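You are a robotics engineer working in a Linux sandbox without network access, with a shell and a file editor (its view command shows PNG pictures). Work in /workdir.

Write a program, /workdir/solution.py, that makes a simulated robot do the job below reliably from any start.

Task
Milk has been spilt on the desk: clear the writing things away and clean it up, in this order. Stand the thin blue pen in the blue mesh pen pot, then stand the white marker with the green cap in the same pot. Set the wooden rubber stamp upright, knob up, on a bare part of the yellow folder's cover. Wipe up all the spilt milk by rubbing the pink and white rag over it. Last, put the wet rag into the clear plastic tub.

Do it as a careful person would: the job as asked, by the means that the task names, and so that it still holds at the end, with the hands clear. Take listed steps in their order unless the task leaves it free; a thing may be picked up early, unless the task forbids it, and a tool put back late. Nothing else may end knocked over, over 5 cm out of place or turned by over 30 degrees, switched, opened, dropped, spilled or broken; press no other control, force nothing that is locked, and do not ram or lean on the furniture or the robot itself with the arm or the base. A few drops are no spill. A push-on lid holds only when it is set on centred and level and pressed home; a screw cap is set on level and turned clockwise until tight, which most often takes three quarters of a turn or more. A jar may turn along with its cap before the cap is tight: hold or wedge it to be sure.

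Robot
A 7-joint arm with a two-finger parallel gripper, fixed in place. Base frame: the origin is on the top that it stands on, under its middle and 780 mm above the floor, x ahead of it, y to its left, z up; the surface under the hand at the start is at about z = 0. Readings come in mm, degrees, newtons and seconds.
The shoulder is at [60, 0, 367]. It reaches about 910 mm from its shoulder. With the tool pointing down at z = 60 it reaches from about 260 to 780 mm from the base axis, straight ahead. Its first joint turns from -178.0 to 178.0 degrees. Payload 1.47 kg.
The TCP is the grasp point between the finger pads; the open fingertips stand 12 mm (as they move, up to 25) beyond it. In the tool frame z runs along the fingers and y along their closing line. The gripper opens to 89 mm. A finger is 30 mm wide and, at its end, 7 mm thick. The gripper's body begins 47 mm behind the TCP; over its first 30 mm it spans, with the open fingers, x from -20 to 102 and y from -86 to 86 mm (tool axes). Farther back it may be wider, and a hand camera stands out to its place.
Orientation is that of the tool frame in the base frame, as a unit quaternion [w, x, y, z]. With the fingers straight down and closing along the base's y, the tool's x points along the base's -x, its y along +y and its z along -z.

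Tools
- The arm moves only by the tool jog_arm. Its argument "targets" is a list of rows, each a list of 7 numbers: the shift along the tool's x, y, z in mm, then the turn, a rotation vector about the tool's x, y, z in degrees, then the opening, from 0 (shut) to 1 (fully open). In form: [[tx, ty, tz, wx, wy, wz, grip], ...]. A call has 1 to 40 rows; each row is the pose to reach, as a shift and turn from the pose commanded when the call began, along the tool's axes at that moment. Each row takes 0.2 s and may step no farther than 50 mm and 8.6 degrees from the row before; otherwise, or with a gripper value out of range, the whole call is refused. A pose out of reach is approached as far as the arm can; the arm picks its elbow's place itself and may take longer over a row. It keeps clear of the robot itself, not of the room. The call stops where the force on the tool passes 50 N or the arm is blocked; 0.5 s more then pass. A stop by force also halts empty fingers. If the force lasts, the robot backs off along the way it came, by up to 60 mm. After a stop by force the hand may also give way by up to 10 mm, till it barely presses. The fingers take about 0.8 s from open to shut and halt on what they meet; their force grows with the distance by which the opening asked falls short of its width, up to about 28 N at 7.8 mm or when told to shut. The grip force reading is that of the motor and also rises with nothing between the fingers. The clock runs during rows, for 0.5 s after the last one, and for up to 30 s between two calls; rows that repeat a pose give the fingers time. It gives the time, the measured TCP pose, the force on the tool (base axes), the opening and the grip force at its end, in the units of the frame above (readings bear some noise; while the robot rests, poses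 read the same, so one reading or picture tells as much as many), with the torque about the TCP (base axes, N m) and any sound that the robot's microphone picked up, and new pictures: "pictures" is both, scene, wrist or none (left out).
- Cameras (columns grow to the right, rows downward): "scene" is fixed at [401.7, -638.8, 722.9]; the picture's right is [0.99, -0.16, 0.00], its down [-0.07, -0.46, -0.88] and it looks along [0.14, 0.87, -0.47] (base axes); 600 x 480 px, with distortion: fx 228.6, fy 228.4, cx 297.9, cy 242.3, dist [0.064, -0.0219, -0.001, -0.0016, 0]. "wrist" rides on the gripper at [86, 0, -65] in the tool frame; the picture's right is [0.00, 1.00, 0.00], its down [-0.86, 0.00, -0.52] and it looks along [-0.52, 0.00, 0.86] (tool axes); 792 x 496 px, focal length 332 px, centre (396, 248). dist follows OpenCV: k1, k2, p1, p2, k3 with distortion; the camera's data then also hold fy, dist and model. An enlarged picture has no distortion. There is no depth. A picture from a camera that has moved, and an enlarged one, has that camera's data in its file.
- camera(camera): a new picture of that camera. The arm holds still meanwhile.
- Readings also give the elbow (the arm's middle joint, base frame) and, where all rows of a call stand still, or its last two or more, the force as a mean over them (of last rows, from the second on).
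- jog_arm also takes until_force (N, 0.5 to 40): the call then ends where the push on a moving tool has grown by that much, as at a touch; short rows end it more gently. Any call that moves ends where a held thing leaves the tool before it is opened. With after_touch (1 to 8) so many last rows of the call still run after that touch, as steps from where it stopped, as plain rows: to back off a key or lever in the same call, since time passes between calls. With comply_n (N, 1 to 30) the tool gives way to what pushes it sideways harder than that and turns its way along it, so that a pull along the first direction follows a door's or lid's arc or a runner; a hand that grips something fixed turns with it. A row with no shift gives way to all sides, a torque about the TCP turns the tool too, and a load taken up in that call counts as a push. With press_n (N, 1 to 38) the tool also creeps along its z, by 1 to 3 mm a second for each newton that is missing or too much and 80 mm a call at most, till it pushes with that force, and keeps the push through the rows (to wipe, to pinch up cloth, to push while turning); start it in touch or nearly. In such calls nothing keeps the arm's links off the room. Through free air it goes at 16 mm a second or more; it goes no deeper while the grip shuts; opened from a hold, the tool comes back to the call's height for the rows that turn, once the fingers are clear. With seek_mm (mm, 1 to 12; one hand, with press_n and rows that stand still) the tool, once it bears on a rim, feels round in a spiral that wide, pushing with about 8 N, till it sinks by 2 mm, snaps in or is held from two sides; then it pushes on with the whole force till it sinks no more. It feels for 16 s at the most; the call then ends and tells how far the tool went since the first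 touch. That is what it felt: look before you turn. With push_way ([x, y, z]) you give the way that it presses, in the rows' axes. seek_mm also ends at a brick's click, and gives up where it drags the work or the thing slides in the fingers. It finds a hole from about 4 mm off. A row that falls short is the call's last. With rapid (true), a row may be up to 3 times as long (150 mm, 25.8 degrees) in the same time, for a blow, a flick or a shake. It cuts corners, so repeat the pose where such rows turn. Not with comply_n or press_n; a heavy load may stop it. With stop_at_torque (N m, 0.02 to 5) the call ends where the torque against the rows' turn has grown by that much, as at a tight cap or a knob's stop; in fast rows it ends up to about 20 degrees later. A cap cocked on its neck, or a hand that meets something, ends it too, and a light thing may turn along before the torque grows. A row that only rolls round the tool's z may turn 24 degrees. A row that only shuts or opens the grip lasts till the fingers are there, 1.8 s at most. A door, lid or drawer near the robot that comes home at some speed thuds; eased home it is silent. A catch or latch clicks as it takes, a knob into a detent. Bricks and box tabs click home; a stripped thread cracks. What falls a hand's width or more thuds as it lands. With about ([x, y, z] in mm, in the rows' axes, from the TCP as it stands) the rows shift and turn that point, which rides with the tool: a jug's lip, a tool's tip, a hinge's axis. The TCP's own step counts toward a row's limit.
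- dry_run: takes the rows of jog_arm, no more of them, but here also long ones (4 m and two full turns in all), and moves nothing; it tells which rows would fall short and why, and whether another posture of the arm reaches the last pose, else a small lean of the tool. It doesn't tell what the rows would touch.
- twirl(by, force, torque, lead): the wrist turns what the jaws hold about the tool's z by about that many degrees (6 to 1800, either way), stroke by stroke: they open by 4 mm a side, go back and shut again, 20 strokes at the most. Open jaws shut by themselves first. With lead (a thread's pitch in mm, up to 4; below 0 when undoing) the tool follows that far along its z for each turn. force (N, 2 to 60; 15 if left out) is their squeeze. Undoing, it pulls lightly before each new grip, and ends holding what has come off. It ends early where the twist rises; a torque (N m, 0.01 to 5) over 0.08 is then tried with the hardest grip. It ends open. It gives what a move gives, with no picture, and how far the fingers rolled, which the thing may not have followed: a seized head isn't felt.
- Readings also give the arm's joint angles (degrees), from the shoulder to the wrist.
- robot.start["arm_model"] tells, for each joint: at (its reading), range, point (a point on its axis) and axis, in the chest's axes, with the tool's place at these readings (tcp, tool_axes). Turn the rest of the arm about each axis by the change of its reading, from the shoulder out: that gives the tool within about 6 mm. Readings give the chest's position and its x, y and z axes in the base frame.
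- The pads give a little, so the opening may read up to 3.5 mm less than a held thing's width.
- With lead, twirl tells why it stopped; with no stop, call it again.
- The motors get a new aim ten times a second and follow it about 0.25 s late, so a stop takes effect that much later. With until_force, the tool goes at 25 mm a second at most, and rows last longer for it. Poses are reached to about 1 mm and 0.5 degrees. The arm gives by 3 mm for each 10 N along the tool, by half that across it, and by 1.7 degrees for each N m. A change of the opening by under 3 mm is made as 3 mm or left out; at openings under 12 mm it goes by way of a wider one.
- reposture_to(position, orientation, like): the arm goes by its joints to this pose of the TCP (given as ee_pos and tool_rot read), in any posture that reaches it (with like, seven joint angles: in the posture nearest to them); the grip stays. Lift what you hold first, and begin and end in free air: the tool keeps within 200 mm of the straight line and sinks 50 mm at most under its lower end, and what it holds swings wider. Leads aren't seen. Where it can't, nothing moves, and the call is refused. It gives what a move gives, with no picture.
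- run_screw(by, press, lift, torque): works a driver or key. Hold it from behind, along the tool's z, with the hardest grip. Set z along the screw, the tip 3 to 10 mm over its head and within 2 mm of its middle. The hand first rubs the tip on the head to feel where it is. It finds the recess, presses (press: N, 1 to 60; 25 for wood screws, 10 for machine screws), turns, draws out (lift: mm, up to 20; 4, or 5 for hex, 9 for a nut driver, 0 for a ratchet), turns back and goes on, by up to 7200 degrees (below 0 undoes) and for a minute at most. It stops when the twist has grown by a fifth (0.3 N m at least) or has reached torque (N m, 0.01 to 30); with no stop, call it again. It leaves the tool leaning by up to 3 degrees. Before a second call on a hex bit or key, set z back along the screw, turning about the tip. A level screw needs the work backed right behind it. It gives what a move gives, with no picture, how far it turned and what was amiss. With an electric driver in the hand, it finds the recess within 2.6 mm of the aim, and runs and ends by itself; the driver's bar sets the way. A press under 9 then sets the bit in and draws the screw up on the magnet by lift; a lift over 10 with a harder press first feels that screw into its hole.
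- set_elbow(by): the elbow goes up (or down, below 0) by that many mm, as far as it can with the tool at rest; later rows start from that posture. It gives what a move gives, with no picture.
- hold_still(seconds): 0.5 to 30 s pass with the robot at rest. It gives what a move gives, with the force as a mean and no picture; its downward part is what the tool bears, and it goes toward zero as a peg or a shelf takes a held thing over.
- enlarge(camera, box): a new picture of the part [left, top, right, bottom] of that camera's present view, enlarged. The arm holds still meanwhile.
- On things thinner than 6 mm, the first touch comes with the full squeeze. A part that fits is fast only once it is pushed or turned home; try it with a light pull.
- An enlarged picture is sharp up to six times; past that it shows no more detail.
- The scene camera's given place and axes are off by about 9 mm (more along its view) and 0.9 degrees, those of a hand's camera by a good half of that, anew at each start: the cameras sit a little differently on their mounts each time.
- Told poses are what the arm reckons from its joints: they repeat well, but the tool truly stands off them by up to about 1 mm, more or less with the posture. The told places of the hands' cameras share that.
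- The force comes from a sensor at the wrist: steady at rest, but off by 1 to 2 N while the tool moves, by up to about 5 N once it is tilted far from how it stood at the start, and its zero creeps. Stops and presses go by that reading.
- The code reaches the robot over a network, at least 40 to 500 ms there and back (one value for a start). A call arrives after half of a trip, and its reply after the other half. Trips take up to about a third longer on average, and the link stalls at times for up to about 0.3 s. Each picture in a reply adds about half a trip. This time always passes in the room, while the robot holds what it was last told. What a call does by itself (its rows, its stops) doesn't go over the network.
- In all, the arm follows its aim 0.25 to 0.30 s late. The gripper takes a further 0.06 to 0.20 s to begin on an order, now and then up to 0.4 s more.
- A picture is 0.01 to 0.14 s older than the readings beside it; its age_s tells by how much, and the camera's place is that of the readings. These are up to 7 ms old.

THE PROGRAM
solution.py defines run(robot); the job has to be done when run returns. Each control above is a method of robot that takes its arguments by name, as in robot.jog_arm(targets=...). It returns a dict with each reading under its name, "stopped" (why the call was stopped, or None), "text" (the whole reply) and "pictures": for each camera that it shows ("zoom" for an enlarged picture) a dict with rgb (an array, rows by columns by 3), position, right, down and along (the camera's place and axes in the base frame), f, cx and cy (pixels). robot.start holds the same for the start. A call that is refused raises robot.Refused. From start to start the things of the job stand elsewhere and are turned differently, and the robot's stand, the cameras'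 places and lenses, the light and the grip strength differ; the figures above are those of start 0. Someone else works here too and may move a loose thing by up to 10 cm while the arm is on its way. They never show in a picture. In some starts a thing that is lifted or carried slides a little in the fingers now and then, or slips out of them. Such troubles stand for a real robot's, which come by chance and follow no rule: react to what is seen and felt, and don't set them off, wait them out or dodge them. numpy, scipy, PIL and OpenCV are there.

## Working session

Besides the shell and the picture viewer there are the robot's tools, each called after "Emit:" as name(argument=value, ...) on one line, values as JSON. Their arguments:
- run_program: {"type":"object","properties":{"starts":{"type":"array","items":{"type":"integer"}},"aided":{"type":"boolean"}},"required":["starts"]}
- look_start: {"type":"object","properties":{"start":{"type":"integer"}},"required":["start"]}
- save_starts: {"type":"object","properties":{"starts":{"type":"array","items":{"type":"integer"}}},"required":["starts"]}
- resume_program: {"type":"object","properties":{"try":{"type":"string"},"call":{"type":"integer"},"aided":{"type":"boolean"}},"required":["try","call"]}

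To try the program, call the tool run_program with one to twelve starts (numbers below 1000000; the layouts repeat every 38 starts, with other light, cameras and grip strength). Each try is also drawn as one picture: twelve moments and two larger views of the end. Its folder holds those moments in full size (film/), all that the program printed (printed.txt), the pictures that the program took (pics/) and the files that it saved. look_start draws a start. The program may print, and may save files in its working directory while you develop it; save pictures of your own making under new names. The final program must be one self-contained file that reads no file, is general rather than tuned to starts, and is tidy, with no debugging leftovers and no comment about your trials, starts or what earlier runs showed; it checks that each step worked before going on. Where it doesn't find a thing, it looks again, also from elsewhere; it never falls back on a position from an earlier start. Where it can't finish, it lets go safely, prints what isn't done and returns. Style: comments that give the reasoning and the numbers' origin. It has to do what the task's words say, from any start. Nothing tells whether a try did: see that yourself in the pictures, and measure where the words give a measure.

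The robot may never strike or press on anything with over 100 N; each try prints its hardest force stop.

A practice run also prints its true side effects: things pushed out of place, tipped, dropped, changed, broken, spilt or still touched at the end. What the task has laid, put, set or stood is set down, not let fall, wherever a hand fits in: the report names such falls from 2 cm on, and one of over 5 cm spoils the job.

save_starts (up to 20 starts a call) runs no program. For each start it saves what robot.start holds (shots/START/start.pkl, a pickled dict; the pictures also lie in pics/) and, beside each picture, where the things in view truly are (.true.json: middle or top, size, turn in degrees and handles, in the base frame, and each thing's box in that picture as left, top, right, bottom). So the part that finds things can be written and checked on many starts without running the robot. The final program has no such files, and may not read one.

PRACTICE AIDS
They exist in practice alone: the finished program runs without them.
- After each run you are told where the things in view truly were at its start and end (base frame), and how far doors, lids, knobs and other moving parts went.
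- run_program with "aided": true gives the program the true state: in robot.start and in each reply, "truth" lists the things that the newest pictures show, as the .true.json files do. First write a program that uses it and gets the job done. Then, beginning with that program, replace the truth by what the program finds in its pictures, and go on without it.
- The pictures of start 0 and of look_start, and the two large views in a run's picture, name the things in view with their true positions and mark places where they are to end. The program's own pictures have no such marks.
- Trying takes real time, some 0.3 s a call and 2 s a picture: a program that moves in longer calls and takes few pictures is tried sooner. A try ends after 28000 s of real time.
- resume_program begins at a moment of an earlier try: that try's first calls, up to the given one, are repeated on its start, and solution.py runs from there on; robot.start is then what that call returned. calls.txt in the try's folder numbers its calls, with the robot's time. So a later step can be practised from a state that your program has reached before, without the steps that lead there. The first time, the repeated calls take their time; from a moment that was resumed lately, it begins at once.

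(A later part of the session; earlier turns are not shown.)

Emit:
run_program(starts=[5042,5043,5044,5045,5046,5047,5048,5049,5050,5051])

```text
start 5042: the program ran to its end; ended at 403 s after 263 calls; force stops 0; side effects: none; picture: runs/046_start5042/film.png
truly, at the start (base frame, mm): pen middle [646.0, -43.0, 5.0], turned -105.0 degrees; pen pot middle [500.0, -88.0, 49.0], turned 136.0 degrees; marker pen middle [557.0, 101.0, 9.0], turned -90.0 degrees; rubber stamp middle [220.0, -38.0, 39.0], turned -39.0 degrees; yellow folder middle [553.0, 370.0, 25.0], turned 6.0 degrees; pink rag middle [817.0, 219.0, 8.0], its own corners [[751.0, 137.0, 1.0], [873.0, 185.0, 1.0], [892.0, 296.0, 5.0], [740.0, 297.0, 1.0]], 46% lying open; clear tub middle [450.0, 70.0, 30.0], turned 0.0 degrees
truly, at the end (base frame, mm): pen middle [505.0, -92.0, 63.0], turned 99.0 degrees; pen pot middle [500.0, -88.0, 49.0], turned 136.0 degrees; marker pen middle [478.0, -74.0, 72.0], turned -144.0 degrees; rubber stamp middle [667.0, 323.0, 62.0], turned -157.0 degrees; yellow folder middle [553.0, 370.0, 25.0], turned 6.0 degrees; pink rag middle [451.0, 59.0, 22.0], its own corners [[470.0, 42.0, 7.0], [486.0, 62.0, 5.0], [456.0, 82.0, 7.0], [423.0, 35.0, 5.0]], 15% lying open; clear tub middle [450.0, 70.0, 30.0], turned 0.0 degrees; near power lead middle [246.0, 236.0, 6.0]; near lead plug middle [267.0, 259.0, 20.0], turned 125.0 degrees; crumpled plastic bag middle [262.0, 246.0, 4.0], its own corners [[159.0, 159.0, 7.0], [348.0, 169.0, 0.0], [366.0, 330.0, 1.0], [166.0, 328.0, 0.0]], 80% lying open; video lead middle [446.0, 307.0, 4.0]; near lead connector middle [232.0, 304.0, 9.0], turned -84.0 degrees; near video lead plug middle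 [319.0, 337.0, 8.0], turned -98.0 degrees; top paper sheet middle [486.0, 339.0, 26.0], its own corners [[399.0, 224.0, 14.0], [594.0, 244.0, 16.0], [572.0, 454.0, 37.0], [377.0, 433.0, 35.0]], 100% lying open; bottom paper sheet middle [487.0, 338.0, 25.0], its own corners [[396.0, 226.0, 14.0], [592.0, 239.0, 15.0], [578.0, 450.0, 36.0], [382.0, 436.0, 35.0]], 100% lying open; middle paper sheet middle [485.0, 340.0, 26.0], its own corners [[402.0, 222.0, 14.0], [596.0, 248.0, 17.0], [567.0, 458.0, 37.0], [373.0, 431.0, 35.0]], 100% lying open
truly, parts that move: computer power button slides from 0 (shut) to 2 (open) mm: -0 at the start, -0 to -0 on the way, -0 at the end; lower blue folder cover turns from 0 (shut) to 178 (open) degrees: -0 at the start, -0 to -0 on the way, -0 at the end; upper blue folder cover turns from 0 (shut) to 178 (open) degrees: -0 at the start, -0 to -0 on the way, -0 at the end; yellow folder cover turns from 0 (shut) to 178 (open) degrees: -0 at the start, -0 to -0 on the way, -0 at the end; number pad zero key slides from 0 (shut) to 3 (open) mm: -0 at the start, -0 to -0 on the way, -0 at the end; left key slides from 0 (shut) to 3 (open) mm: -0 at the start, -0 to -0 on the way, -0 at the end; down key slides from 0 (shut) to 3 (open) mm: -0 at the start, -0 to -0 on the way, -0 at the end; right monitor screen turns from 0 (shut) to 16 (open) degrees: -0 at the start, -0 to -0 on the way, -0 at the end
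The job is done.

start 5043: the program ran to its end; ended at 458 s after 301 calls; force stops 0; side effects: none; picture: runs/046_start5043/film.png
truly, at the start (base frame, mm): pen middle [747.0, -76.0, 5.0], turned 146.0 degrees; pen pot middle [605.0, -65.0, 49.0], turned 0.0 degrees; marker pen middle [713.0, 102.0, 9.0], turned 77.0 degrees; rubber stamp middle [345.0, -20.0, 39.0], turned -10.0 degrees; yellow folder middle [603.0, 370.0, 25.0], turned 6.0 degrees; pink rag middle [867.0, 219.0, 8.0], its own corners [[801.0, 137.0, 1.0], [923.0, 185.0, 1.0], [942.0, 296.0, 5.0], [790.0, 297.0, 1.0]], 46% lying open; clear tub middle [500.0, 70.0, 30.0], turned 0.0 degrees; computer case middle [325.0, 544.0, 145.0], turned -5.0 degrees; near lead plug middle [317.0, 259.0, 20.0], turned 125.0 degrees; near video lead plug middle [369.0, 337.0, 8.0], turned -98.0 degrees; crumpled plastic bag middle [312.0, 246.0, 4.0], its own corners [[209.0, 159.0, 7.0], [398.0, 169.0, 0.0], [416.0, 330.0, 1.0], [216.0, 328.0, 0.0]], 80% lying open; near power lead middle [296.0, 236.0, 6.0]; small bubble wrap scrap middle [255.0, 315.0, 18.0], its own corners [[240.0, 261.0, 10.0], [308.0, 296.0, 29.0], [269.0, 368.0, 7.0], [202.0, 331.0, 3.0]], 95% lying open; near lead connector middle [282.0, 304.0, 9.0], turned -84.0 degrees; far lead connector middle [401.0, 349.0, 9.0], turned -92.0 degrees; top paper sheet middle [535.0, 339.0, 26.0], its own corners [[449.0, 224.0, 14.0], [644.0, 244.0, 16.0], [622.0, 454.0, 37.0], [427.0, 433.0, 35.0]], 100% lying open
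truly, at the end (base frame, mm): pen middle [600.0, -89.0, 73.0], turned 81.0 degrees; pen pot middle [605.0, -65.0, 49.0], turned 0.0 degrees; marker pen middle [605.0, -45.0, 72.0], turned 93.0 degrees; rubber stamp middle [703.0, 309.0, 61.0], turned 66.0 degrees; yellow folder middle [603.0, 370.0, 25.0], turned 6.0 degrees; pink rag middle [498.0, 62.0, 19.0], its own corners [[523.0, -3.0, 5.0], [535.0, 86.0, 5.0], [498.0, 52.0, 5.0], [493.0, 25.0, 5.0]], 18% lying open; clear tub middle [500.0, 70.0, 30.0], turned 0.0 degrees; near power lead middle [296.0, 236.0, 6.0]; near lead plug middle [317.0, 259.0, 20.0], turned 125.0 degrees; crumpled plastic bag middle [312.0, 246.0, 4.0], its own corners [[209.0, 159.0, 7.0], [398.0, 169.0, 0.0], [416.0, 330.0, 1.0], [216.0, 328.0, 0.0]], 80% lying open; near lead connector middle [282.0, 304.0, 9.0], turned -84.0 degrees; small bubble wrap scrap middle [255.0, 315.0, 18.0], its own corners [[240.0, 261.0, 10.0], [308.0, 296.0, 29.0], [269.0, 368.0, 7.0], [202.0, 331.0, 3.0]], 95% lying open; near video lead plug middle [369.0, 337.0, 8.0], turned -98.0 degrees; video lead middle [496.0, 307.0, 4.0]; far lead connector middle [401.0, 349.0, 9.0], turned -92.0 degrees; top paper sheet middle [535.0, 339.0, 26.0], its own corners [[449.0, 224.0, 14.0], [644.0, 244.0, 16.0], [622.0, 454.0, 37.0], [427.0, 433.0, 36.0]], 100% lying open
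truly, parts that move: computer power button slides from 0 (shut) to 2 (open) mm: -0 at the start, -0 to -0 on the way, -0 at the end; lower blue folder cover turns from 0 (shut) to 178 (open) degrees: -0 at the start, -0 to -0 on the way, -0 at the end; upper blue folder cover turns from 0 (shut) to 178 (open) degrees: -0 at the start, -0 to -0 on the way, -0 at the end; yellow folder cover turns from 0 (shut) to 178 (open) degrees: -0 at the start, -0 to -0 on the way, -0 at the end; left key slides from 0 (shut) to 3 (open) mm: -0 at the start, -0 to -0 on the way, -0 at the end; down key slides from 0 (shut) to 3 (open) mm: -0 at the start, -0 to -0 on the way, -0 at the end; right ctrl key slides from 0 (shut) to 3 (open) mm: -0 at the start, -0 to 0.9 on the way, 0 at the end; right shift key slides from 0 (shut) to 3 (open) mm: -0 at the start, -0 to -0 on the way, -0 at the end
Trying again: the arm was stopped: stopped in row 4: the held thing left the tool; the commanded pose is now the measured one
The job is done.

start 5044: the program ran to its end; ended at 445 s after 276 calls; force stops 0; side effects: none; picture: runs/046_start5044/film.png
truly, at the start (base frame, mm): pen middle [569.0, 435.0, 5.0], turned -153.0 degrees; pen pot middle [405.0, 432.0, 49.0], turned -59.0 degrees; marker pen middle [262.0, 453.0, 9.0], turned -143.0 degrees; rubber stamp middle [163.0, 158.0, 39.0], turned 51.0 degrees; yellow folder middle [129.0, 653.0, 25.0], turned 51.0 degrees; pink rag middle [423.0, 732.0, 8.0], its own corners [[434.0, 628.0, 1.0], [486.0, 748.0, 1.0], [421.0, 840.0, 5.0], [313.0, 733.0, 1.0]], 46% lying open; clear tub middle [281.0, 270.0, 30.0], turned -10.0 degrees; computer case middle [-190.0, 579.0, 145.0], turned 40.0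 degrees; small bubble wrap scrap middle [-77.0, 367.0, 18.0], its own corners [[-50.0, 319.0, 10.0], [-27.0, 391.0, 29.0], [-105.0, 415.0, 7.0], [-126.0, 341.0, 3.0]], 95% lying open; near lead connector middle [-51.0, 379.0, 9.0], turned -39.0 degrees; near lead plug middle [6.0, 372.0, 20.0], turned 170.0 degrees; near power lead middle [7.0, 341.0, 6.0]; crumpled plastic bag middle [11.0, 359.0, 4.0], its own corners [[0.0, 225.0, 7.0], [127.0, 365.0, 0.0], [26.0, 492.0, 1.0], [-114.0, 350.0, 0.0]], 80% lying open; far video lead plug middle [-140.0, 376.0, 7.0], turned 113.0 degrees; near video lead plug middle [-12.0, 464.0, 8.0], turned -53.0 degrees; large bubble wrap middle [-192.0, 279.0, 25.0], its own corners [[-165.0, 89.0, 62.0], [-19.0, 199.0, 40.0], [-201.0, 478.0, 50.0], [-379.0, 348.0, 58.0]], 86% lying open
truly, at the end (base frame, mm): pen middle [424.0, 429.0, 70.0], turned -26.0 degrees; pen pot middle [405.0, 432.0, 49.0], turned -59.0 degrees; marker pen middle [386.0, 413.0, 73.0], turned 38.0 degrees; rubber stamp middle [246.0, 688.0, 61.0], turned -127.0 degrees; yellow folder middle [129.0, 653.0, 25.0], turned 51.0 degrees; pink rag middle [292.0, 265.0, 22.0], its own corners [[305.0, 222.0, 5.0], [301.0, 243.0, 6.0], [263.0, 303.0, 5.0], [273.0, 224.0, 5.0]], 15% lying open; clear tub middle [285.0, 277.0, 30.0], turned -12.0 degrees; near power lead middle [7.0, 341.0, 6.0]; near lead plug middle [6.0, 372.0, 20.0], turned 170.0 degrees; crumpled plastic bag middle [11.0, 359.0, 4.0], its own corners [[0.0, 225.0, 7.0], [127.0, 365.0, 0.0], [26.0, 492.0, 1.0], [-114.0, 350.0, 0.0]], 80% lying open; video lead middle [98.0, 533.0, 4.0]; near lead connector middle [-51.0, 379.0, 9.0], turned -39.0 degrees; near video lead plug middle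 [-12.0, 464.0, 8.0], turned -53.0 degrees; top paper sheet middle [104.0, 583.0, 26.0], its own corners [[124.0, 440.0, 14.0], [248.0, 593.0, 16.0], [84.0, 725.0, 37.0], [-40.0, 573.0, 35.0]], 100% lying open; bottom paper sheet middle [106.0, 583.0, 25.0], its own corners [[121.0, 440.0, 14.0], [250.0, 588.0, 15.0], [91.0, 726.0, 36.0], [-38.0, 579.0, 35.0]], 100% lying open; middle paper sheet middle [102.0, 583.0, 26.0], its own corners [[127.0, 441.0, 14.0], [246.0, 597.0, 17.0], [78.0, 725.0, 37.0], [-41.0, 569.0, 35.0]], 100% lying open
truly, parts that move: computer power button slides from 0 (shut) to 2 (open) mm: -0 at the start, -0 to -0 on the way, -0 at the end; lower blue folder cover turns from 0 (shut) to 178 (open) degrees: -0 at the start, -0 to -0 on the way, -0 at the end; upper blue folder cover turns from 0 (shut) to 178 (open) degrees: -0 at the start, -0 to -0 on the way, -0 at the end; yellow folder cover turns from 0 (shut) to 178 (open) degrees: -0 at the start, -0 to -0 on the way, -0 at the end; right key slides from 0 (shut) to 3 (open) mm: -0 at the start, -0 to -0 on the way, -0 at the end; left key slides from 0 (shut) to 3 (open) mm: -0 at the start, -0 to -0 on the way, -0 at the end; down key slides from 0 (shut) to 3 (open) mm: -0 at the start, -0 to -0 on the way, -0 at the end; right ctrl key slides from 0 (shut) to 3 (open) mm: -0 at the start, -0 to 0.3 on the way, 0 at the end
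Trying again: the pen isn't in the fingers
Trying again: the pen doesn't touch down where it should
The job is done.

start 5045: the program did not end by itself; ended at 100 s after 56 calls; force stops 0; side effects: none; picture: runs/046_start5045/film.png
truly, at the start (base frame, mm): pen middle [715.0, -95.0, 5.0], turned 0.0 degrees; pen pot middle [605.0, -65.0, 49.0], turned 0.0 degrees; marker pen middle [706.0, 46.0, 9.0], turned 100.0 degrees; rubber stamp middle [397.0, 77.0, 39.0], turned 169.0 degrees; yellow folder middle [603.0, 370.0, 25.0], turned 6.0 degrees; pink rag middle [867.0, 219.0, 8.0], its own corners [[801.0, 137.0, 1.0], [923.0, 185.0, 1.0], [942.0, 296.0, 5.0], [790.0, 297.0, 1.0]], 46% lying open; clear tub middle [268.0, 13.0, 30.0], turned -93.0 degrees; computer case middle [325.0, 544.0, 145.0], turned -5.0 degrees; far lead connector middle [401.0, 349.0, 9.0], turned -92.0 degrees; near video lead plug middle [369.0, 337.0, 8.0], turned -98.0 degrees; middle paper sheet middle [535.0, 340.0, 26.0], its own corners [[452.0, 222.0, 14.0], [646.0, 248.0, 17.0], [617.0, 458.0, 37.0], [423.0, 431.0, 35.0]], 100% lying open; top paper sheet middle [535.0, 339.0, 26.0], its own corners [[449.0, 224.0, 14.0], [644.0, 244.0, 16.0], [622.0, 454.0, 37.0], [427.0, 433.0, 35.0]], 100% lying open; bottom paper sheet middle [537.0, 338.0, 25.0], its own corners [[446.0, 226.0, 14.0], [642.0, 239.0, 15.0], [628.0, 450.0, 36.0], [432.0, 436.0, 35.0]], 100% lying open; far lead plug middle [375.0, 429.0, 20.0], turned 150.0 degrees; far power lead middle [354.0, 420.0, 6.0]; video lead middle [496.0, 307.0, 4.0]
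truly, at the end (base frame, mm): pen middle [810.0, -102.0, 5.0], turned 1.0 degrees; pen pot middle [605.0, -65.0, 49.0], turned 0.0 degrees; marker pen middle [706.0, 46.0, 9.0], turned 100.0 degrees; rubber stamp middle [397.0, 77.0, 39.0], turned 169.0 degrees; yellow folder middle [603.0, 370.0, 25.0], turned 6.0 degrees; pink rag middle [867.0, 219.0, 8.0], its own corners [[801.0, 137.0, 1.0], [923.0, 185.0, 1.0], [942.0, 296.0, 5.0], [790.0, 297.0, 1.0]], 46% lying open; clear tub middle [268.0, 13.0, 30.0], turned -93.0 degrees; near power lead middle [296.0, 236.0, 6.0]; near lead plug middle [317.0, 259.0, 20.0], turned 125.0 degrees; crumpled plastic bag middle [312.0, 246.0, 4.0], its own corners [[209.0, 159.0, 7.0], [398.0, 169.0, 0.0], [416.0, 330.0, 1.0], [216.0, 328.0, 0.0]], 80% lying open; near lead connector middle [282.0, 304.0, 9.0], turned -84.0 degrees; small bubble wrap scrap middle [255.0, 315.0, 18.0], its own corners [[240.0, 261.0, 10.0], [308.0, 296.0, 29.0], [269.0, 368.0, 7.0], [202.0, 331.0, 3.0]], 95% lying open; near video lead plug middle [369.0, 337.0, 8.0], turned -98.0 degrees; video lead middle [496.0, 307.0, 4.0]; far lead connector middle [401.0, 349.0, 9.0], turned -92.0 degrees; top paper sheet middle [535.0, 339.0, 26.0], its own corners [[449.0, 224.0, 14.0], [644.0, 244.0, 16.0], [622.0, 454.0, 37.0], [427.0, 433.0, 35.0]], 100% lying open
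truly, parts that move: computer power button slides from 0 (shut) to 2 (open) mm: -0 at the start, -0 to -0 on the way, -0 at the end; lower blue folder cover turns from 0 (shut) to 178 (open) degrees: -0 at the start, -0 to -0 on the way, -0 at the end; upper blue folder cover turns from 0 (shut) to 178 (open) degrees: -0 at the start, -0 to -0 on the way, -0 at the end; yellow folder cover turns from 0 (shut) to 178 (open) degrees: -0 at the start, -0 to -0 on the way, -0 at the end
Trying again: the arm was stopped: the held thing left the tool; the commanded pose is now the measured one

start 5046: the program ran to its end; ended at 451 s after 270 calls; force stops 0; side effects: none; picture: runs/046_start5046/film.png
truly, at the start (base frame, mm): pen middle [784.0, -108.0, 5.0], turned 165.0 degrees; pen pot middle [464.0, -85.0, 49.0], turned -176.0 degrees; marker pen middle [623.0, 33.0, 9.0], turned -61.0 degrees; rubber stamp middle [220.0, 71.0, 39.0], turned -45.0 degrees; yellow folder middle [553.0, 370.0, 25.0], turned 6.0 degrees; pink rag middle [817.0, 219.0, 8.0], its own corners [[751.0, 137.0, 1.0], [873.0, 185.0, 1.0], [892.0, 296.0, 5.0], [740.0, 297.0, 1.0]], 46% lying open; clear tub middle [450.0, 70.0, 30.0], turned 0.0 degrees
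truly, at the end (base frame, mm): pen middle [470.0, -82.0, 64.0], turned -1.0 degrees; pen pot middle [464.0, -85.0, 49.0], turned -176.0 degrees; marker pen middle [449.0, -91.0, 68.0], turned 156.0 degrees; rubber stamp middle [649.0, 313.0, 61.0], turned -98.0 degrees; yellow folder middle [553.0, 370.0, 25.0], turned 6.0 degrees; pink rag middle [439.0, 72.0, 20.0], its own corners [[402.0, 83.0, 11.0], [412.0, 55.0, 5.0], [476.0, 68.0, 5.0], [465.0, 95.0, 7.0]], 19% lying open; clear tub middle [450.0, 70.0, 30.0], turned 0.0 degrees; near power lead middle [246.0, 236.0, 6.0]; near lead plug middle [267.0, 259.0, 20.0], turned 125.0 degrees; crumpled plastic bag middle [262.0, 246.0, 4.0], its own corners [[159.0, 159.0, 7.0], [348.0, 169.0, 0.0], [366.0, 330.0, 1.0], [166.0, 328.0, 0.0]], 80% lying open; video lead middle [446.0, 307.0, 4.0]; near lead connector middle [232.0, 304.0, 9.0], turned -84.0 degrees; near video lead plug middle [319.0, 337.0, 8.0], turned -98.0 degrees; top paper sheet middle [486.0, 339.0, 26.0], its own corners [[399.0, 224.0, 14.0], [594.0, 244.0, 16.0], [572.0, 454.0, 37.0], [377.0, 433.0, 35.0]], 100% lying open; bottom paper sheet middle [487.0, 338.0, 25.0], its own corners [[396.0, 226.0, 14.0], [592.0, 239.0, 15.0], [578.0, 449.0, 36.0], [382.0, 436.0, 35.0]], 100% lying open; middle paper sheet middle [485.0, 340.0, 26.0], its own corners [[402.0, 222.0, 14.0], [596.0, 248.0, 17.0], [567.0, 458.0, 37.0], [373.0, 431.0, 35.0]], 100% lying open
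truly, parts that move: computer power button slides from 0 (shut) to 2 (open) mm: -0 at the start, -0 to -0 on the way, -0 at the end; lower blue folder cover turns from 0 (shut) to 178 (open) degrees: -0 at the start, -0 to -0 on the way, -0 at the end; upper blue folder cover turns from 0 (shut) to 178 (open) degrees: -0 at the start, -0 to -0 on the way, -0 at the end; yellow folder cover turns from 0 (shut) to 178 (open) degrees: -0 at the start, -0 to -0 on the way, -0 at the end; left key slides from 0 (shut) to 3 (open) mm: -0 at the start, -0 to -0 on the way, -0 at the end; down key slides from 0 (shut) to 3 (open) mm: -0 at the start, -0 to -0 on the way, -0 at the end; right monitor screen turns from 0 (shut) to 16 (open) degrees: -0 at the start, -0 to -0 on the way, -0 at the end; right ctrl key slides from 0 (shut) to 3 (open) mm: 0 at the start, 0 to 0 on the way, 0 at the end
The job is done.

start 5047: the program ran to its end; ended at 398 s after 256 calls; force stops 0; side effects: none; picture: runs/046_start5047/film.png
truly, at the start (base frame, mm): pen middle [441.0, -549.0, 5.0], turned 118.0 degrees; pen pot middle [284.0, -420.0, 49.0], turned -118.0 degrees; marker pen middle [462.0, -384.0, 9.0], turned 70.0 degrees; rubber stamp middle [185.0, -145.0, 39.0], turned -166.0 degrees; yellow folder middle [653.0, -129.0, 25.0], turned -39.0 degrees; pink rag middle [732.0, -422.0, 8.0], its own corners [[628.0, -434.0, 1.0], [748.0, -486.0, 1.0], [840.0, -421.0, 5.0], [733.0, -313.0, 1.0]], 46% lying open; clear tub middle [352.0, -271.0, 30.0], turned -125.0 degrees; top paper sheet middle [583.0, -104.0, 26.0], its own corners [[440.0, -124.0, 14.0], [593.0, -247.0, 16.0], [725.0, -83.0, 37.0], [573.0, 40.0, 35.0]], 100% lying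 open; bottom paper sheet middle [583.0, -105.0, 25.0], its own corners [[440.0, -120.0, 14.0], [588.0, -249.0, 15.0], [726.0, -90.0, 36.0], [579.0, 39.0, 35.0]], 100% lying open; video lead middle [533.0, -98.0, 4.0]; middle paper sheet middle [583.0, -102.0, 26.0], its own corners [[441.0, -127.0, 14.0], [597.0, -245.0, 17.0], [725.0, -77.0, 37.0], [569.0, 41.0, 35.0]], 100% lying open; computer power button middle [652.0, 63.0, 235.0], slid to -0.0 (shut 0.0, open 2.0); near lead plug middle [372.0, -6.0, 20.0], turned 80.0 degrees; lower blue folder cover middle [627.0, -168.0, 16.0], turned to -0.0 degrees (shut 0.0, open 178.0); lower blue folder middle [627.0, -169.0, 14.0], turned -41.0 degrees; upper blue folder cover middle [633.0, -153.0, 21.0], turned to -0.0 degrees (shut 0.0, open 178.0)
truly, at the end (base frame, mm): pen middle [271.0, -441.0, 73.0], turned -111.0 degrees; pen pot middle [284.0, -420.0, 49.0], turned -118.0 degrees; marker pen middle [269.0, -423.0, 68.0], turned -125.0 degrees; rubber stamp middle [704.0, -257.0, 62.0], turned -56.0 degrees; yellow folder middle [653.0, -129.0, 25.0], turned -39.0 degrees; pink rag middle [345.0, -272.0, 22.0], its own corners [[326.0, -282.0, 8.0], [326.0, -309.0, 6.0], [358.0, -271.0, 5.0], [332.0, -261.0, 5.0]], 14% lying open; clear tub middle [352.0, -271.0, 30.0], turned -125.0 degrees; near power lead middle [341.0, -7.0, 6.0]; near lead plug middle [372.0, -6.0, 20.0], turned 80.0 degrees; crumpled plastic bag middle [359.0, -11.0, 4.0], its own corners [[225.0, 0.0, 7.0], [365.0, -126.0, 0.0], [492.0, -26.0, 1.0], [350.0, 114.0, 0.0]], 80% lying open; video lead middle [533.0, -98.0, 4.0]; near lead connector middle [379.0, 52.0, 9.0], turned -129.0 degrees; near video lead plug middle [464.0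, 13.0, 8.0], turned -143.0 degrees; top paper sheet middle [583.0, -104.0, 26.0], its own corners [[440.0, -124.0, 14.0], [593.0, -247.0, 16.0], [725.0, -83.0, 37.0], [573.0, 40.0, 36.0]], 100% lying open; bottom paper sheet middle [583.0, -105.0, 25.0], its own corners [[440.0, -121.0, 14.0], [588.0, -249.0, 15.0], [726.0, -90.0, 36.0], [579.0, 39.0, 35.0]], 100% lying open; middle paper sheet middle [583.0, -102.0, 26.0], its own corners [[441.0, -127.0, 14.0], [597.0, -246.0, 17.0], [725.0, -77.0, 37.0], [569.0, 41.0, 35.0]], 100% lying open
truly, parts that move: computer power button slides from 0 (shut) to 2 (open) mm: -0 at the start, -0 to -0 on the way, -0 at the end; lower blue folder cover turns from 0 (shut) to 178 (open) degrees: -0 at the start, -0 to -0 on the way, -0 at the end; upper blue folder cover turns from 0 (shut) to 178 (open) degrees: -0 at the start, -0 to -0 on the way, -0 at the end; yellow folder cover turns from 0 (shut) to 178 (open) degrees: -0 at the start, -0 to -0 on the way, -0 at the end; number pad zero key slides from 0 (shut) to 3 (open) mm: -0 at the start, -0 to -0 on the way, -0 at the end; left key slides from 0 (shut) to 3 (open) mm: -0 at the start, -0 to -0 on the way, -0 at the end; down key slides from 0 (shut) to 3 (open) mm: -0 at the start, -0 to -0 on the way, -0 at the end; right shift key slides from 0 (shut) to 3 (open) mm: -0 at the start, -0 to -0 on the way, -0 at the end
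The job is done.

start 5048: the program ran to its end; ended at 450 s after 266 calls; force stops 0; side effects: none; picture: runs/046_start5048/film.png
truly, at the start (base frame, mm): pen middle [720.0, -67.0, 5.0], turned 145.0 degrees; pen pot middle [553.0, 7.0, 49.0], turned 159.0 degrees; marker pen middle [555.0, 95.0, 9.0], turned 0.0 degrees; rubber stamp middle [292.0, -84.0, 39.0], turned 85.0 degrees; yellow folder middle [503.0, 370.0, 25.0], turned 6.0 degrees; pink rag middle [767.0, 219.0, 8.0], its own corners [[701.0, 137.0, 1.0], [823.0, 185.0, 1.0], [842.0, 296.0, 5.0], [690.0, 297.0, 1.0]], 46% lying open; clear tub middle [355.0, 42.0, 30.0], turned -71.0 degrees; top paper sheet middle [435.0, 339.0, 26.0], its own corners [[349.0, 224.0, 14.0], [544.0, 244.0, 16.0], [522.0, 454.0, 37.0], [327.0, 433.0, 35.0]], 100% lying open; bottom paper sheet middle [437.0, 338.0, 25.0], its own corners [[346.0, 226.0, 14.0], [542.0, 239.0, 15.0], [528.0, 450.0, 36.0], [332.0, 436.0, 35.0]], 100% lying open; middle paper sheet middle [435.0, 340.0, 26.0], its own corners [[352.0, 222.0, 14.0], [546.0, 248.0, 17.0], [517.0, 458.0, 37.0], [323.0, 431.0, 35.0]], 100% lying open; video lead middle [396.0, 307.0, 4.0]
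truly, at the end (base frame, mm): pen middle [558.0, -16.0, 71.0], turned 127.0 degrees; pen pot middle [553.0, 7.0, 49.0], turned 159.0 degrees; marker pen middle [561.0, 15.0, 72.0], turned 14.0 degrees; rubber stamp middle [626.0, 319.0, 62.0], turned -37.0 degrees; yellow folder middle [503.0, 370.0, 25.0], turned 6.0 degrees; pink rag middle [343.0, 34.0, 22.0], its own corners [[374.0, 12.0, 5.0], [365.0, 58.0, 7.0], [284.0, 59.0, 6.0], [339.0, 24.0, 5.0]], 18% lying open; clear tub middle [355.0, 42.0, 30.0], turned -71.0 degrees; near lead plug middle [217.0, 259.0, 20.0], turned 125.0 degrees; near power lead middle [196.0, 236.0, 6.0]; crumpled plastic bag middle [212.0, 246.0, 4.0], its own corners [[109.0, 159.0, 7.0], [298.0, 169.0, 0.0], [316.0, 330.0, 1.0], [116.0, 328.0, 0.0]], 80% lying open; video lead middle [396.0, 307.0, 4.0]; top paper sheet middle [436.0, 339.0, 26.0], its own corners [[349.0, 224.0, 14.0], [544.0, 244.0, 16.0], [522.0, 454.0, 37.0], [327.0, 433.0, 36.0]], 100% lying open; bottom paper sheet middle [437.0, 338.0, 25.0], its own corners [[346.0, 226.0, 14.0], [542.0, 239.0, 15.0], [528.0, 449.0, 36.0], [332.0, 436.0, 35.0]], 100% lying open; middle paper sheet middle [435.0, 340.0, 26.0], its own corners [[352.0, 222.0, 14.0], [546.0, 248.0, 17.0], [517.0, 457.0, 37.0], [323.0, 431.0, 35.0]], 100% lying open; near video lead plug middle [269.0, 337.0, 8.0], turned -98.0 degrees; lower blue folder cover middle [512.0, 324.0, 16.0], turned to -0.0 degrees (shut 0.0, open 178.0)
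truly, parts that move: computer power button slides from 0 (shut) to 2 (open) mm: -0 at the start, -0 to -0 on the way, -0 at the end; lower blue folder cover turns from 0 (shut) to 178 (open) degrees: -0 at the start, -0 to -0 on the way, -0 at the end; upper blue folder cover turns from 0 (shut) to 178 (open) degrees: -0 at the start, -0 to -0 on the way, -0 at the end; left key slides from 0 (shut) to 3 (open) mm: -0 at the start, -0 to -0 on the way, -0 at the end; down key slides from 0 (shut) to 3 (open) mm: -0 at the start, -0 to -0 on the way, -0 at the end; yellow folder cover turns from 0 (shut) to 178 (open) degrees: -0 at the start, -0 to -0 on the way, -0 at the end; right key slides from 0 (shut) to 3 (open) mm: -0 at the start, -0 to -0 on the way, -0 at the end; right ctrl key slides from 0 (shut) to 3 (open) mm: -0 at the start, -0 to -0 on the way, 0 at the end
The job is done.

start 5049: the program ran to its end; ended at 407 s after 254 calls; force stops 0; side effects: none; picture: runs/046_start5049/film.png
truly, at the start (base frame, mm): pen middle [564.0, 53.0, 5.0], turned -95.0 degrees; pen pot middle [455.0, -100.0, 49.0], turned 98.0 degrees; marker pen middle [667.0, 132.0, 9.0], turned -170.0 degrees; rubber stamp middle [262.0, 73.0, 39.0], turned 111.0 degrees; yellow folder middle [553.0, 370.0, 25.0], turned 6.0 degrees; pink rag middle [817.0, 219.0, 8.0], its own corners [[751.0, 137.0, 1.0], [873.0, 185.0, 1.0], [892.0, 296.0, 5.0], [740.0, 297.0, 1.0]], 46% lying open; clear tub middle [452.0, 59.0, 30.0], turned 5.0 degrees
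truly, at the end (base frame, mm): pen middle [438.0, -80.0, 74.0], turned -56.0 degrees; pen pot middle [455.0, -100.0, 49.0], turned 98.0 degrees; marker pen middle [445.0, -102.0, 68.0], turned -179.0 degrees; rubber stamp middle [672.0, 320.0, 62.0], turned 42.0 degrees; yellow folder middle [553.0, 370.0, 25.0], turned 6.0 degrees; pink rag middle [459.0, 52.0, 22.0], its own corners [[466.0, -1.0, 6.0], [482.0, 58.0, 5.0], [453.0, 69.0, 5.0], [425.0, 63.0, 13.0]], 17% lying open; clear tub middle [452.0, 59.0, 30.0], turned 5.0 degrees; near power lead middle [246.0, 236.0, 6.0]; near lead plug middle [267.0, 259.0, 20.0], turned 125.0 degrees; crumpled plastic bag middle [262.0, 246.0, 4.0], its own corners [[159.0, 159.0, 7.0], [348.0, 169.0, 0.0], [366.0, 330.0, 1.0], [166.0, 328.0, 0.0]], 80% lying open; video lead middle [446.0, 307.0, 4.0]; near lead connector middle [232.0, 304.0, 9.0], turned -84.0 degrees; near video lead plug middle [319.0, 337.0, 8.0], turned -98.0 degrees; top paper sheet middle [485.0, 339.0, 26.0], its own corners [[399.0, 224.0, 14.0], [594.0, 244.0, 16.0], [572.0, 454.0, 37.0], [377.0, 433.0, 36.0]], 100% lying open; bottom paper sheet middle [487.0, 338.0, 25.0], its own corners [[396.0, 226.0, 14.0], [592.0, 239.0, 15.0], [577.0, 449.0, 36.0], [382.0, 436.0, 35.0]], 100% lying open; middle paper sheet middle [484.0, 340.0, 26.0], its own corners [[402.0, 222.0, 14.0], [596.0, 248.0, 17.0], [567.0, 458.0, 37.0], [373.0, 431.0, 35.0]], 100% lying open
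truly, parts that move: computer power button slides from 0 (shut) to 2 (open) mm: -0 at the start, -0 to -0 on the way, -0 at the end; lower blue folder cover turns from 0 (shut) to 178 (open) degrees: -0 at the start, -0 to -0 on the way, -0 at the end; upper blue folder cover turns from 0 (shut) to 178 (open) degrees: -0 at the start, -0 to -0 on the way, -0 at the end; yellow folder cover turns from 0 (shut) to 178 (open) degrees: -0 at the start, -0 to -0 on the way, -0 at the end; number pad zero key slides from 0 (shut) to 3 (open) mm: -0 at the start, -0 to -0 on the way, -0 at the end; left key slides from 0 (shut) to 3 (open) mm: -0 at the start, -0 to -0 on the way, -0 at the end; down key slides from 0 (shut) to 3 (open) mm: -0 at the start, -0 to -0 on the way, -0 at the end; right monitor screen turns from 0 (shut) to 16 (open) degrees: -0 at the start, -0 to -0 on the way, -0 at the end
The job is done.

start 5050: the program ran to its end; ended at 376 s after 253 calls; force stops 0; side effects: none; picture: runs/046_start5050/film.png
truly, at the start (base frame, mm): pen middle [687.0, -113.0, 5.0], turned -165.0 degrees; pen pot middle [395.0, -82.0, 49.0], turned 61.0 degrees; marker pen middle [654.0, -43.0, 9.0], turned 14.0 degrees; rubber stamp middle [295.0, -47.0, 39.0], turned -102.0 degrees; yellow folder middle [503.0, 370.0, 25.0], turned 6.0 degrees; pink rag middle [767.0, 219.0, 8.0], its own corners [[701.0, 137.0, 1.0], [823.0, 185.0, 1.0], [842.0, 296.0, 5.0], [690.0, 297.0, 1.0]], 46% lying open; clear tub middle [400.0, 70.0, 30.0], turned 0.0 degrees; top paper sheet middle [435.0, 339.0, 26.0], its own corners [[349.0, 224.0, 14.0], [544.0, 244.0, 16.0], [522.0, 454.0, 37.0], [327.0, 433.0, 35.0]], 100% lying open; bottom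 paper sheet middle [437.0, 338.0, 25.0], its own corners [[346.0, 226.0, 14.0], [542.0, 239.0, 15.0], [528.0, 450.0, 36.0], [332.0, 436.0, 35.0]], 100% lying open; middle paper sheet middle [435.0, 340.0, 26.0], its own corners [[352.0, 222.0, 14.0], [546.0, 248.0, 17.0], [517.0, 458.0, 37.0], [323.0, 431.0, 35.0]], 100% lying open; video lead middle [396.0, 307.0, 4.0]; lower blue folder cover middle [512.0, 324.0, 16.0], turned to -0.0 degrees (shut 0.0, open 178.0); lower blue folder middle [513.0, 323.0, 14.0], turned 4.0 degrees; upper blue folder cover middle [505.0, 339.0, 21.0], turned to -0.0 degrees (shut 0.0, open 178.0); upper blue folder middle [506.0, 338.0, 19.0], turned 4.0 degrees; yellow folder cover middle [503.0, 371.0, 27.0], turned to -0.0 degrees (shut 0.0, open 178.0)
truly, at the end (base frame, mm): pen middle [378.0, -78.0, 68.0], turned -6.0 degrees; pen pot middle [395.0, -82.0, 49.0], turned 61.0 degrees; marker pen middle [397.0, -73.0, 66.0], turned 134.0 degrees; rubber stamp middle [625.0, 323.0, 62.0], turned -34.0 degrees; yellow folder middle [503.0, 370.0, 25.0], turned 6.0 degrees; pink rag middle [399.0, 57.0, 21.0], its own corners [[364.0, 15.0, 14.0], [390.0, 52.0, 5.0], [411.0, 79.0, 5.0], [395.0, 33.0, 13.0]], 14% lying open; clear tub middle [400.0, 70.0, 30.0], turned 0.0 degrees; near lead plug middle [217.0, 259.0, 20.0], turned 125.0 degrees; crumpled plastic bag middle [212.0, 246.0, 4.0], its own corners [[109.0, 159.0, 7.0], [298.0, 169.0, 0.0], [316.0, 330.0, 1.0], [116.0, 328.0, 0.0]], 80% lying open; near power lead middle [196.0, 236.0, 6.0]; video lead middle [396.0, 307.0, 4.0]; top paper sheet middle [435.0, 339.0, 26.0], its own corners [[349.0, 224.0, 14.0], [544.0, 244.0, 16.0], [522.0, 454.0, 37.0], [327.0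, 433.0, 36.0]], 100% lying open; bottom paper sheet middle [437.0, 338.0, 25.0], its own corners [[346.0, 226.0, 14.0], [542.0, 239.0, 15.0], [528.0, 449.0, 36.0], [332.0, 436.0, 35.0]], 100% lying open; middle paper sheet middle [434.0, 340.0, 26.0], its own corners [[352.0, 222.0, 14.0], [546.0, 249.0, 17.0], [517.0, 458.0, 37.0], [323.0, 431.0, 35.0]], 100% lying open; near video lead plug middle [269.0, 337.0, 8.0], turned -98.0 degrees; lower blue folder cover middle [512.0, 324.0, 16.0], turned to -0.0 degrees (shut 0.0, open 178.0)
truly, parts that move: lower blue folder cover turns from 0 (shut) to 178 (open) degrees: -0 at the start, -0 to -0 on the way, -0 at the end; upper blue folder cover turns from 0 (shut) to 178 (open) degrees: -0 at the start, -0 to -0 on the way, -0 at the end; yellow folder cover turns from 0 (shut) to 178 (open) degrees: -0 at the start, -0 to -0 on the way, -0 at the end; computer power button slides from 0 (shut) to 2 (open) mm: -0 at the start, -0 to -0 on the way, -0 at the end; left key slides from 0 (shut) to 3 (open) mm: -0 at the start, -0 to -0 on the way, -0 at the end; down key slides from 0 (shut) to 3 (open) mm: -0 at the start, -0 to -0 on the way, -0 at the end; right key slides from 0 (shut) to 3 (open) mm: -0 at the start, -0 to -0 on the way, -0 at the end; right ctrl key slides from 0 (shut) to 3 (open) mm: -0 at the start, -0 to -0 on the way, 0 at the end
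The job is done.

start 5051: the program ran to its end; ended at 427 s after 287 calls; force stops 0; side effects: none; picture: runs/046_start5051/film.png
truly, at the start (base frame, mm): pen middle [697.0, -78.0, 5.0], turned 130.0 degrees; pen pot middle [416.0, -83.0, 49.0], turned 53.0 degrees; marker pen middle [574.0, 94.0, 9.0], turned -44.0 degrees; rubber stamp middle [157.0, -10.0, 39.0], turned 82.0 degrees; yellow folder middle [553.0, 370.0, 25.0], turned 6.0 degrees; pink rag middle [817.0, 219.0, 8.0], its own corners [[751.0, 137.0, 1.0], [873.0, 185.0, 1.0], [892.0, 296.0, 5.0], [740.0, 297.0, 1.0]], 46% lying open; clear tub middle [450.0, 70.0, 30.0], turned 0.0 degrees
truly, at the end (base frame, mm): pen middle [421.0, -90.0, 63.0], turned 177.0 degrees; pen pot middle [416.0, -83.0, 49.0], turned 53.0 degrees; marker pen middle [414.0, -71.0, 72.0], turned -86.0 degrees; rubber stamp middle [678.0, 313.0, 61.0], turned -118.0 degrees; yellow folder middle [553.0, 370.0, 25.0], turned 6.0 degrees; pink rag middle [449.0, 59.0, 21.0], its own corners [[463.0, 35.0, 5.0], [498.0, 83.0, 12.0], [442.0, 65.0, 5.0], [422.0, 40.0, 5.0]], 14% lying open; clear tub middle [450.0, 70.0, 30.0], turned 0.0 degrees; near power lead middle [246.0, 236.0, 6.0]; near lead plug middle [267.0, 259.0, 20.0], turned 125.0 degrees; crumpled plastic bag middle [262.0, 246.0, 4.0], its own corners [[159.0, 159.0, 7.0], [348.0, 169.0, 0.0], [366.0, 330.0, 1.0], [166.0, 328.0, 0.0]], 80% lying open; video lead middle [446.0, 307.0, 4.0]; near lead connector middle [232.0, 304.0, 9.0], turned -84.0 degrees; near video lead plug middle [319.0, 337.0, 8.0], turned -98.0 degrees; top paper sheet middle [486.0, 339.0, 26.0], its own corners [[399.0, 224.0, 14.0], [594.0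, 244.0, 16.0], [572.0, 454.0, 37.0], [377.0, 433.0, 36.0]], 100% lying open; bottom paper sheet middle [487.0, 338.0, 25.0], its own corners [[396.0, 226.0, 14.0], [592.0, 239.0, 15.0], [578.0, 449.0, 36.0], [382.0, 436.0, 35.0]], 100% lying open; middle paper sheet middle [485.0, 340.0, 26.0], its own corners [[402.0, 222.0, 14.0], [596.0, 248.0, 17.0], [567.0, 457.0, 37.0], [373.0, 431.0, 35.0]], 100% lying open
truly, parts that move: computer power button slides from 0 (shut) to 2 (open) mm: -0 at the start, -0 to -0 on the way, -0 at the end; lower blue folder cover turns from 0 (shut) to 178 (open) degrees: -0 at the start, -0 to -0 on the way, -0 at the end; upper blue folder cover turns from 0 (shut) to 178 (open) degrees: -0 at the start, -0 to -0 on the way, -0 at the end; yellow folder cover turns from 0 (shut) to 178 (open) degrees: -0 at the start, -0 to -0 on the way, -0 at the end; right ctrl key slides from 0 (shut) to 3 (open) mm: -0 at the start, -0 to -0 on the way, 0 at the end; down key slides from 0 (shut) to 3 (open) mm: -0 at the start, -0 to -0 on the way, -0 at the end; up key slides from 0 (shut) to 3 (open) mm: -0 at the start, -0 to -0 on the way, -0 at the end; left key slides from 0 (shut) to 3 (open) mm: -0 at the start, -0 to -0 on the way, -0 at the end
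Trying again: the pen isn't seen where it belongs
The job is done.
```

```bash
cd /workdir && ls runs/046_start5045 runs/046_start5045/pics; cat runs/046_start5045/printed.txt; tail -32 runs/046_start5045/calls.txt; free -m; dmesg 2>/dev/null | tail -5
```

```text
runs/046_start5045:
calls.txt
film
film.png
pics
printed.txt
solution.py

runs/046_start5045/pics:
000_scene.json
000_scene.png
000_wrist.json
000_wrist.png
001_scene.json
001_scene.png
005_wrist.json
005_wrist.png
007_wrist.json
007_wrist.png
009_wrist.json
009_wrist.png
010_zoom.json
010_zoom.png
013_wrist.json
013_wrist.png
016_wrist.json
016_wrist.png
017_zoom.json
017_zoom.png
019_wrist.json
019_wrist.png
022_wrist.json
022_wrist.png
023_zoom.json
023_zoom.png
028_wrist.json
028_wrist.png
029_zoom.json
029_zoom.png
032_wrist.json
032_wrist.png
033_zoom.json
033_zoom.png
043_wrist.json
043_wrist.png
044_zoom.json
044_zoom.png
053_wrist.json
053_wrist.png
055_wrist.json
055_wrist.png
057_zoom.json
057_zoom.png
059_wrist.json
059_wrist.png
062_wrist.json
062_wrist.png
063_zoom.json
063_zoom.png
065_wrist.json
065_wrist.png
068_wrist.json
068_wrist.png
069_zoom.json
069_zoom.png
Trying again: the arm was stopped: the held thing left the tool; the commanded pose is now the measured one
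25 56.8 s jog_arm
26 57.1 s camera
27 57.6 s enlarge
28 59.5 s hold_still
29 62.5 s jog_arm
30 64.5 s jog_arm
31 65.8 s hold_still
32 67.3 s jog_arm
33 67.7 s dry_run
34 69.5 s jog_arm
35 69.8 s camera
36 70.3 s enlarge
37 74.0 s reposture_to
38 75.4 s jog_arm
39 75.8 s dry_run
40 77.4 s jog_arm
41 79.1 s jog_arm
42 81.7 s reposture_to
43 82.0 s camera
44 83.9 s reposture_to
45 84.2 s camera
46 84.7 s enlarge
47 88.8 s reposture_to
48 89.1 s camera
49 93.3 s reposture_to
50 93.7 s camera
51 94.2 s enlarge
52 96.5 s reposture_to
53 96.8 s camera
54 99.0 s reposture_to
55 99.3 s camera
56 99.8 s enlarge
               total        used        free      shared  buff/cache   available
Mem:            3984         360        3547          13         301        3623
Swap:              0           0           0
```

View /workdir/runs/046_start5045/film.png

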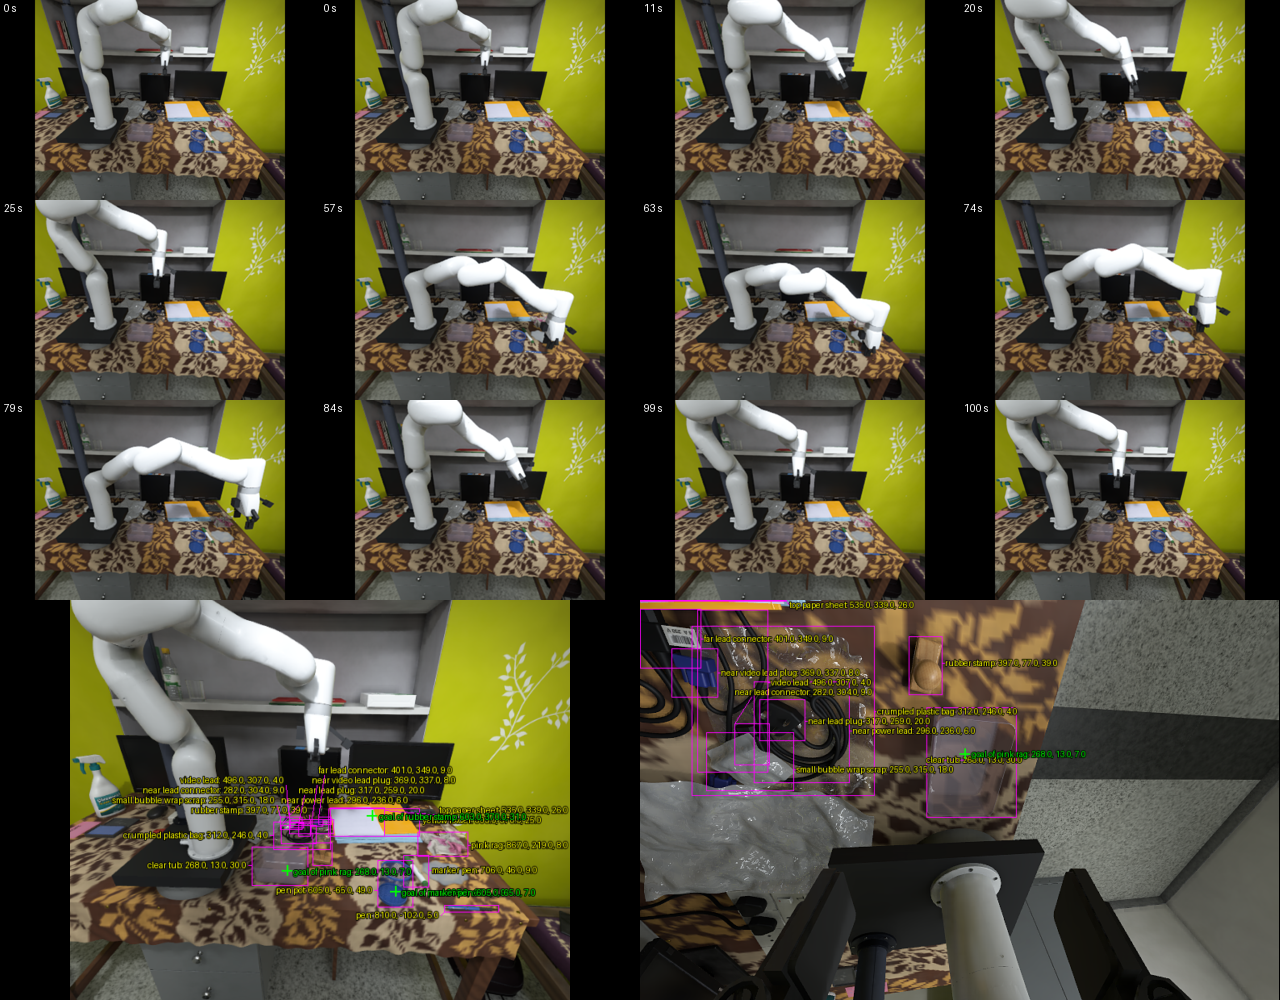

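```bash
cd /workdir && ls && ls runs | tail -20 && cat runs/046_start5045/printed.txt | tail -30 && ls runs/046_start5045 runs/046_start5045/pics && free -m && nproc && wc -l src/*
```

```text
__pycache__
bak
dev
pics
runs
shots
solution.py
src
start0
tmp
042_start5040
043_start5032
044_start481
044_start485
044_start5040
045_start418
045_start422
045_start426
045_start430
045_start439
046_start5042
046_start5043
046_start5044
046_start5045
046_start5046
046_start5047
046_start5048
046_start5049
046_start5050
046_start5051
Trying again: the arm was stopped: the held thing left the tool; the commanded pose is now the measured one
runs/046_start5045:
calls.txt
film
film.png
pics
printed.txt
solution.py

runs/046_start5045/pics:
000_scene.json
000_scene.png
000_wrist.json
000_wrist.png
001_scene.json
001_scene.png
005_wrist.json
005_wrist.png
007_wrist.json
007_wrist.png
009_wrist.json
009_wrist.png
010_zoom.json
010_zoom.png
013_wrist.json
013_wrist.png
016_wrist.json
016_wrist.png
017_zoom.json
017_zoom.png
019_wrist.json
019_wrist.png
022_wrist.json
022_wrist.png
023_zoom.json
023_zoom.png
028_wrist.json
028_wrist.png
029_zoom.json
029_zoom.png
032_wrist.json
032_wrist.png
033_zoom.json
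033_zoom.png
043_wrist.json
043_wrist.png
044_zoom.json
044_zoom.png
053_wrist.json
053_wrist.png
055_wrist.json
055_wrist.png
057_zoom.json
057_zoom.png
059_wrist.json
059_wrist.png
062_wrist.json
062_wrist.png
063_zoom.json
063_zoom.png
065_wrist.json
065_wrist.png
068_wrist.json
068_wrist.png
069_zoom.json
069_zoom.png
               total        used        free      shared  buff/cache   available
Mem:            3984         365        3527          13         317        3619
Swap:              0           0           0
2
   411 src/p1_geometry.py
   221 src/p2_arm.py
   255 src/p3_view.py
   317 src/p4_find.py
   313 src/p5_scene.py
   296 src/p6_plan.py
   217 src/p7_eyes.py
   360 src/p8_job.py
    67 src/p9_run.py
  2457 total
```

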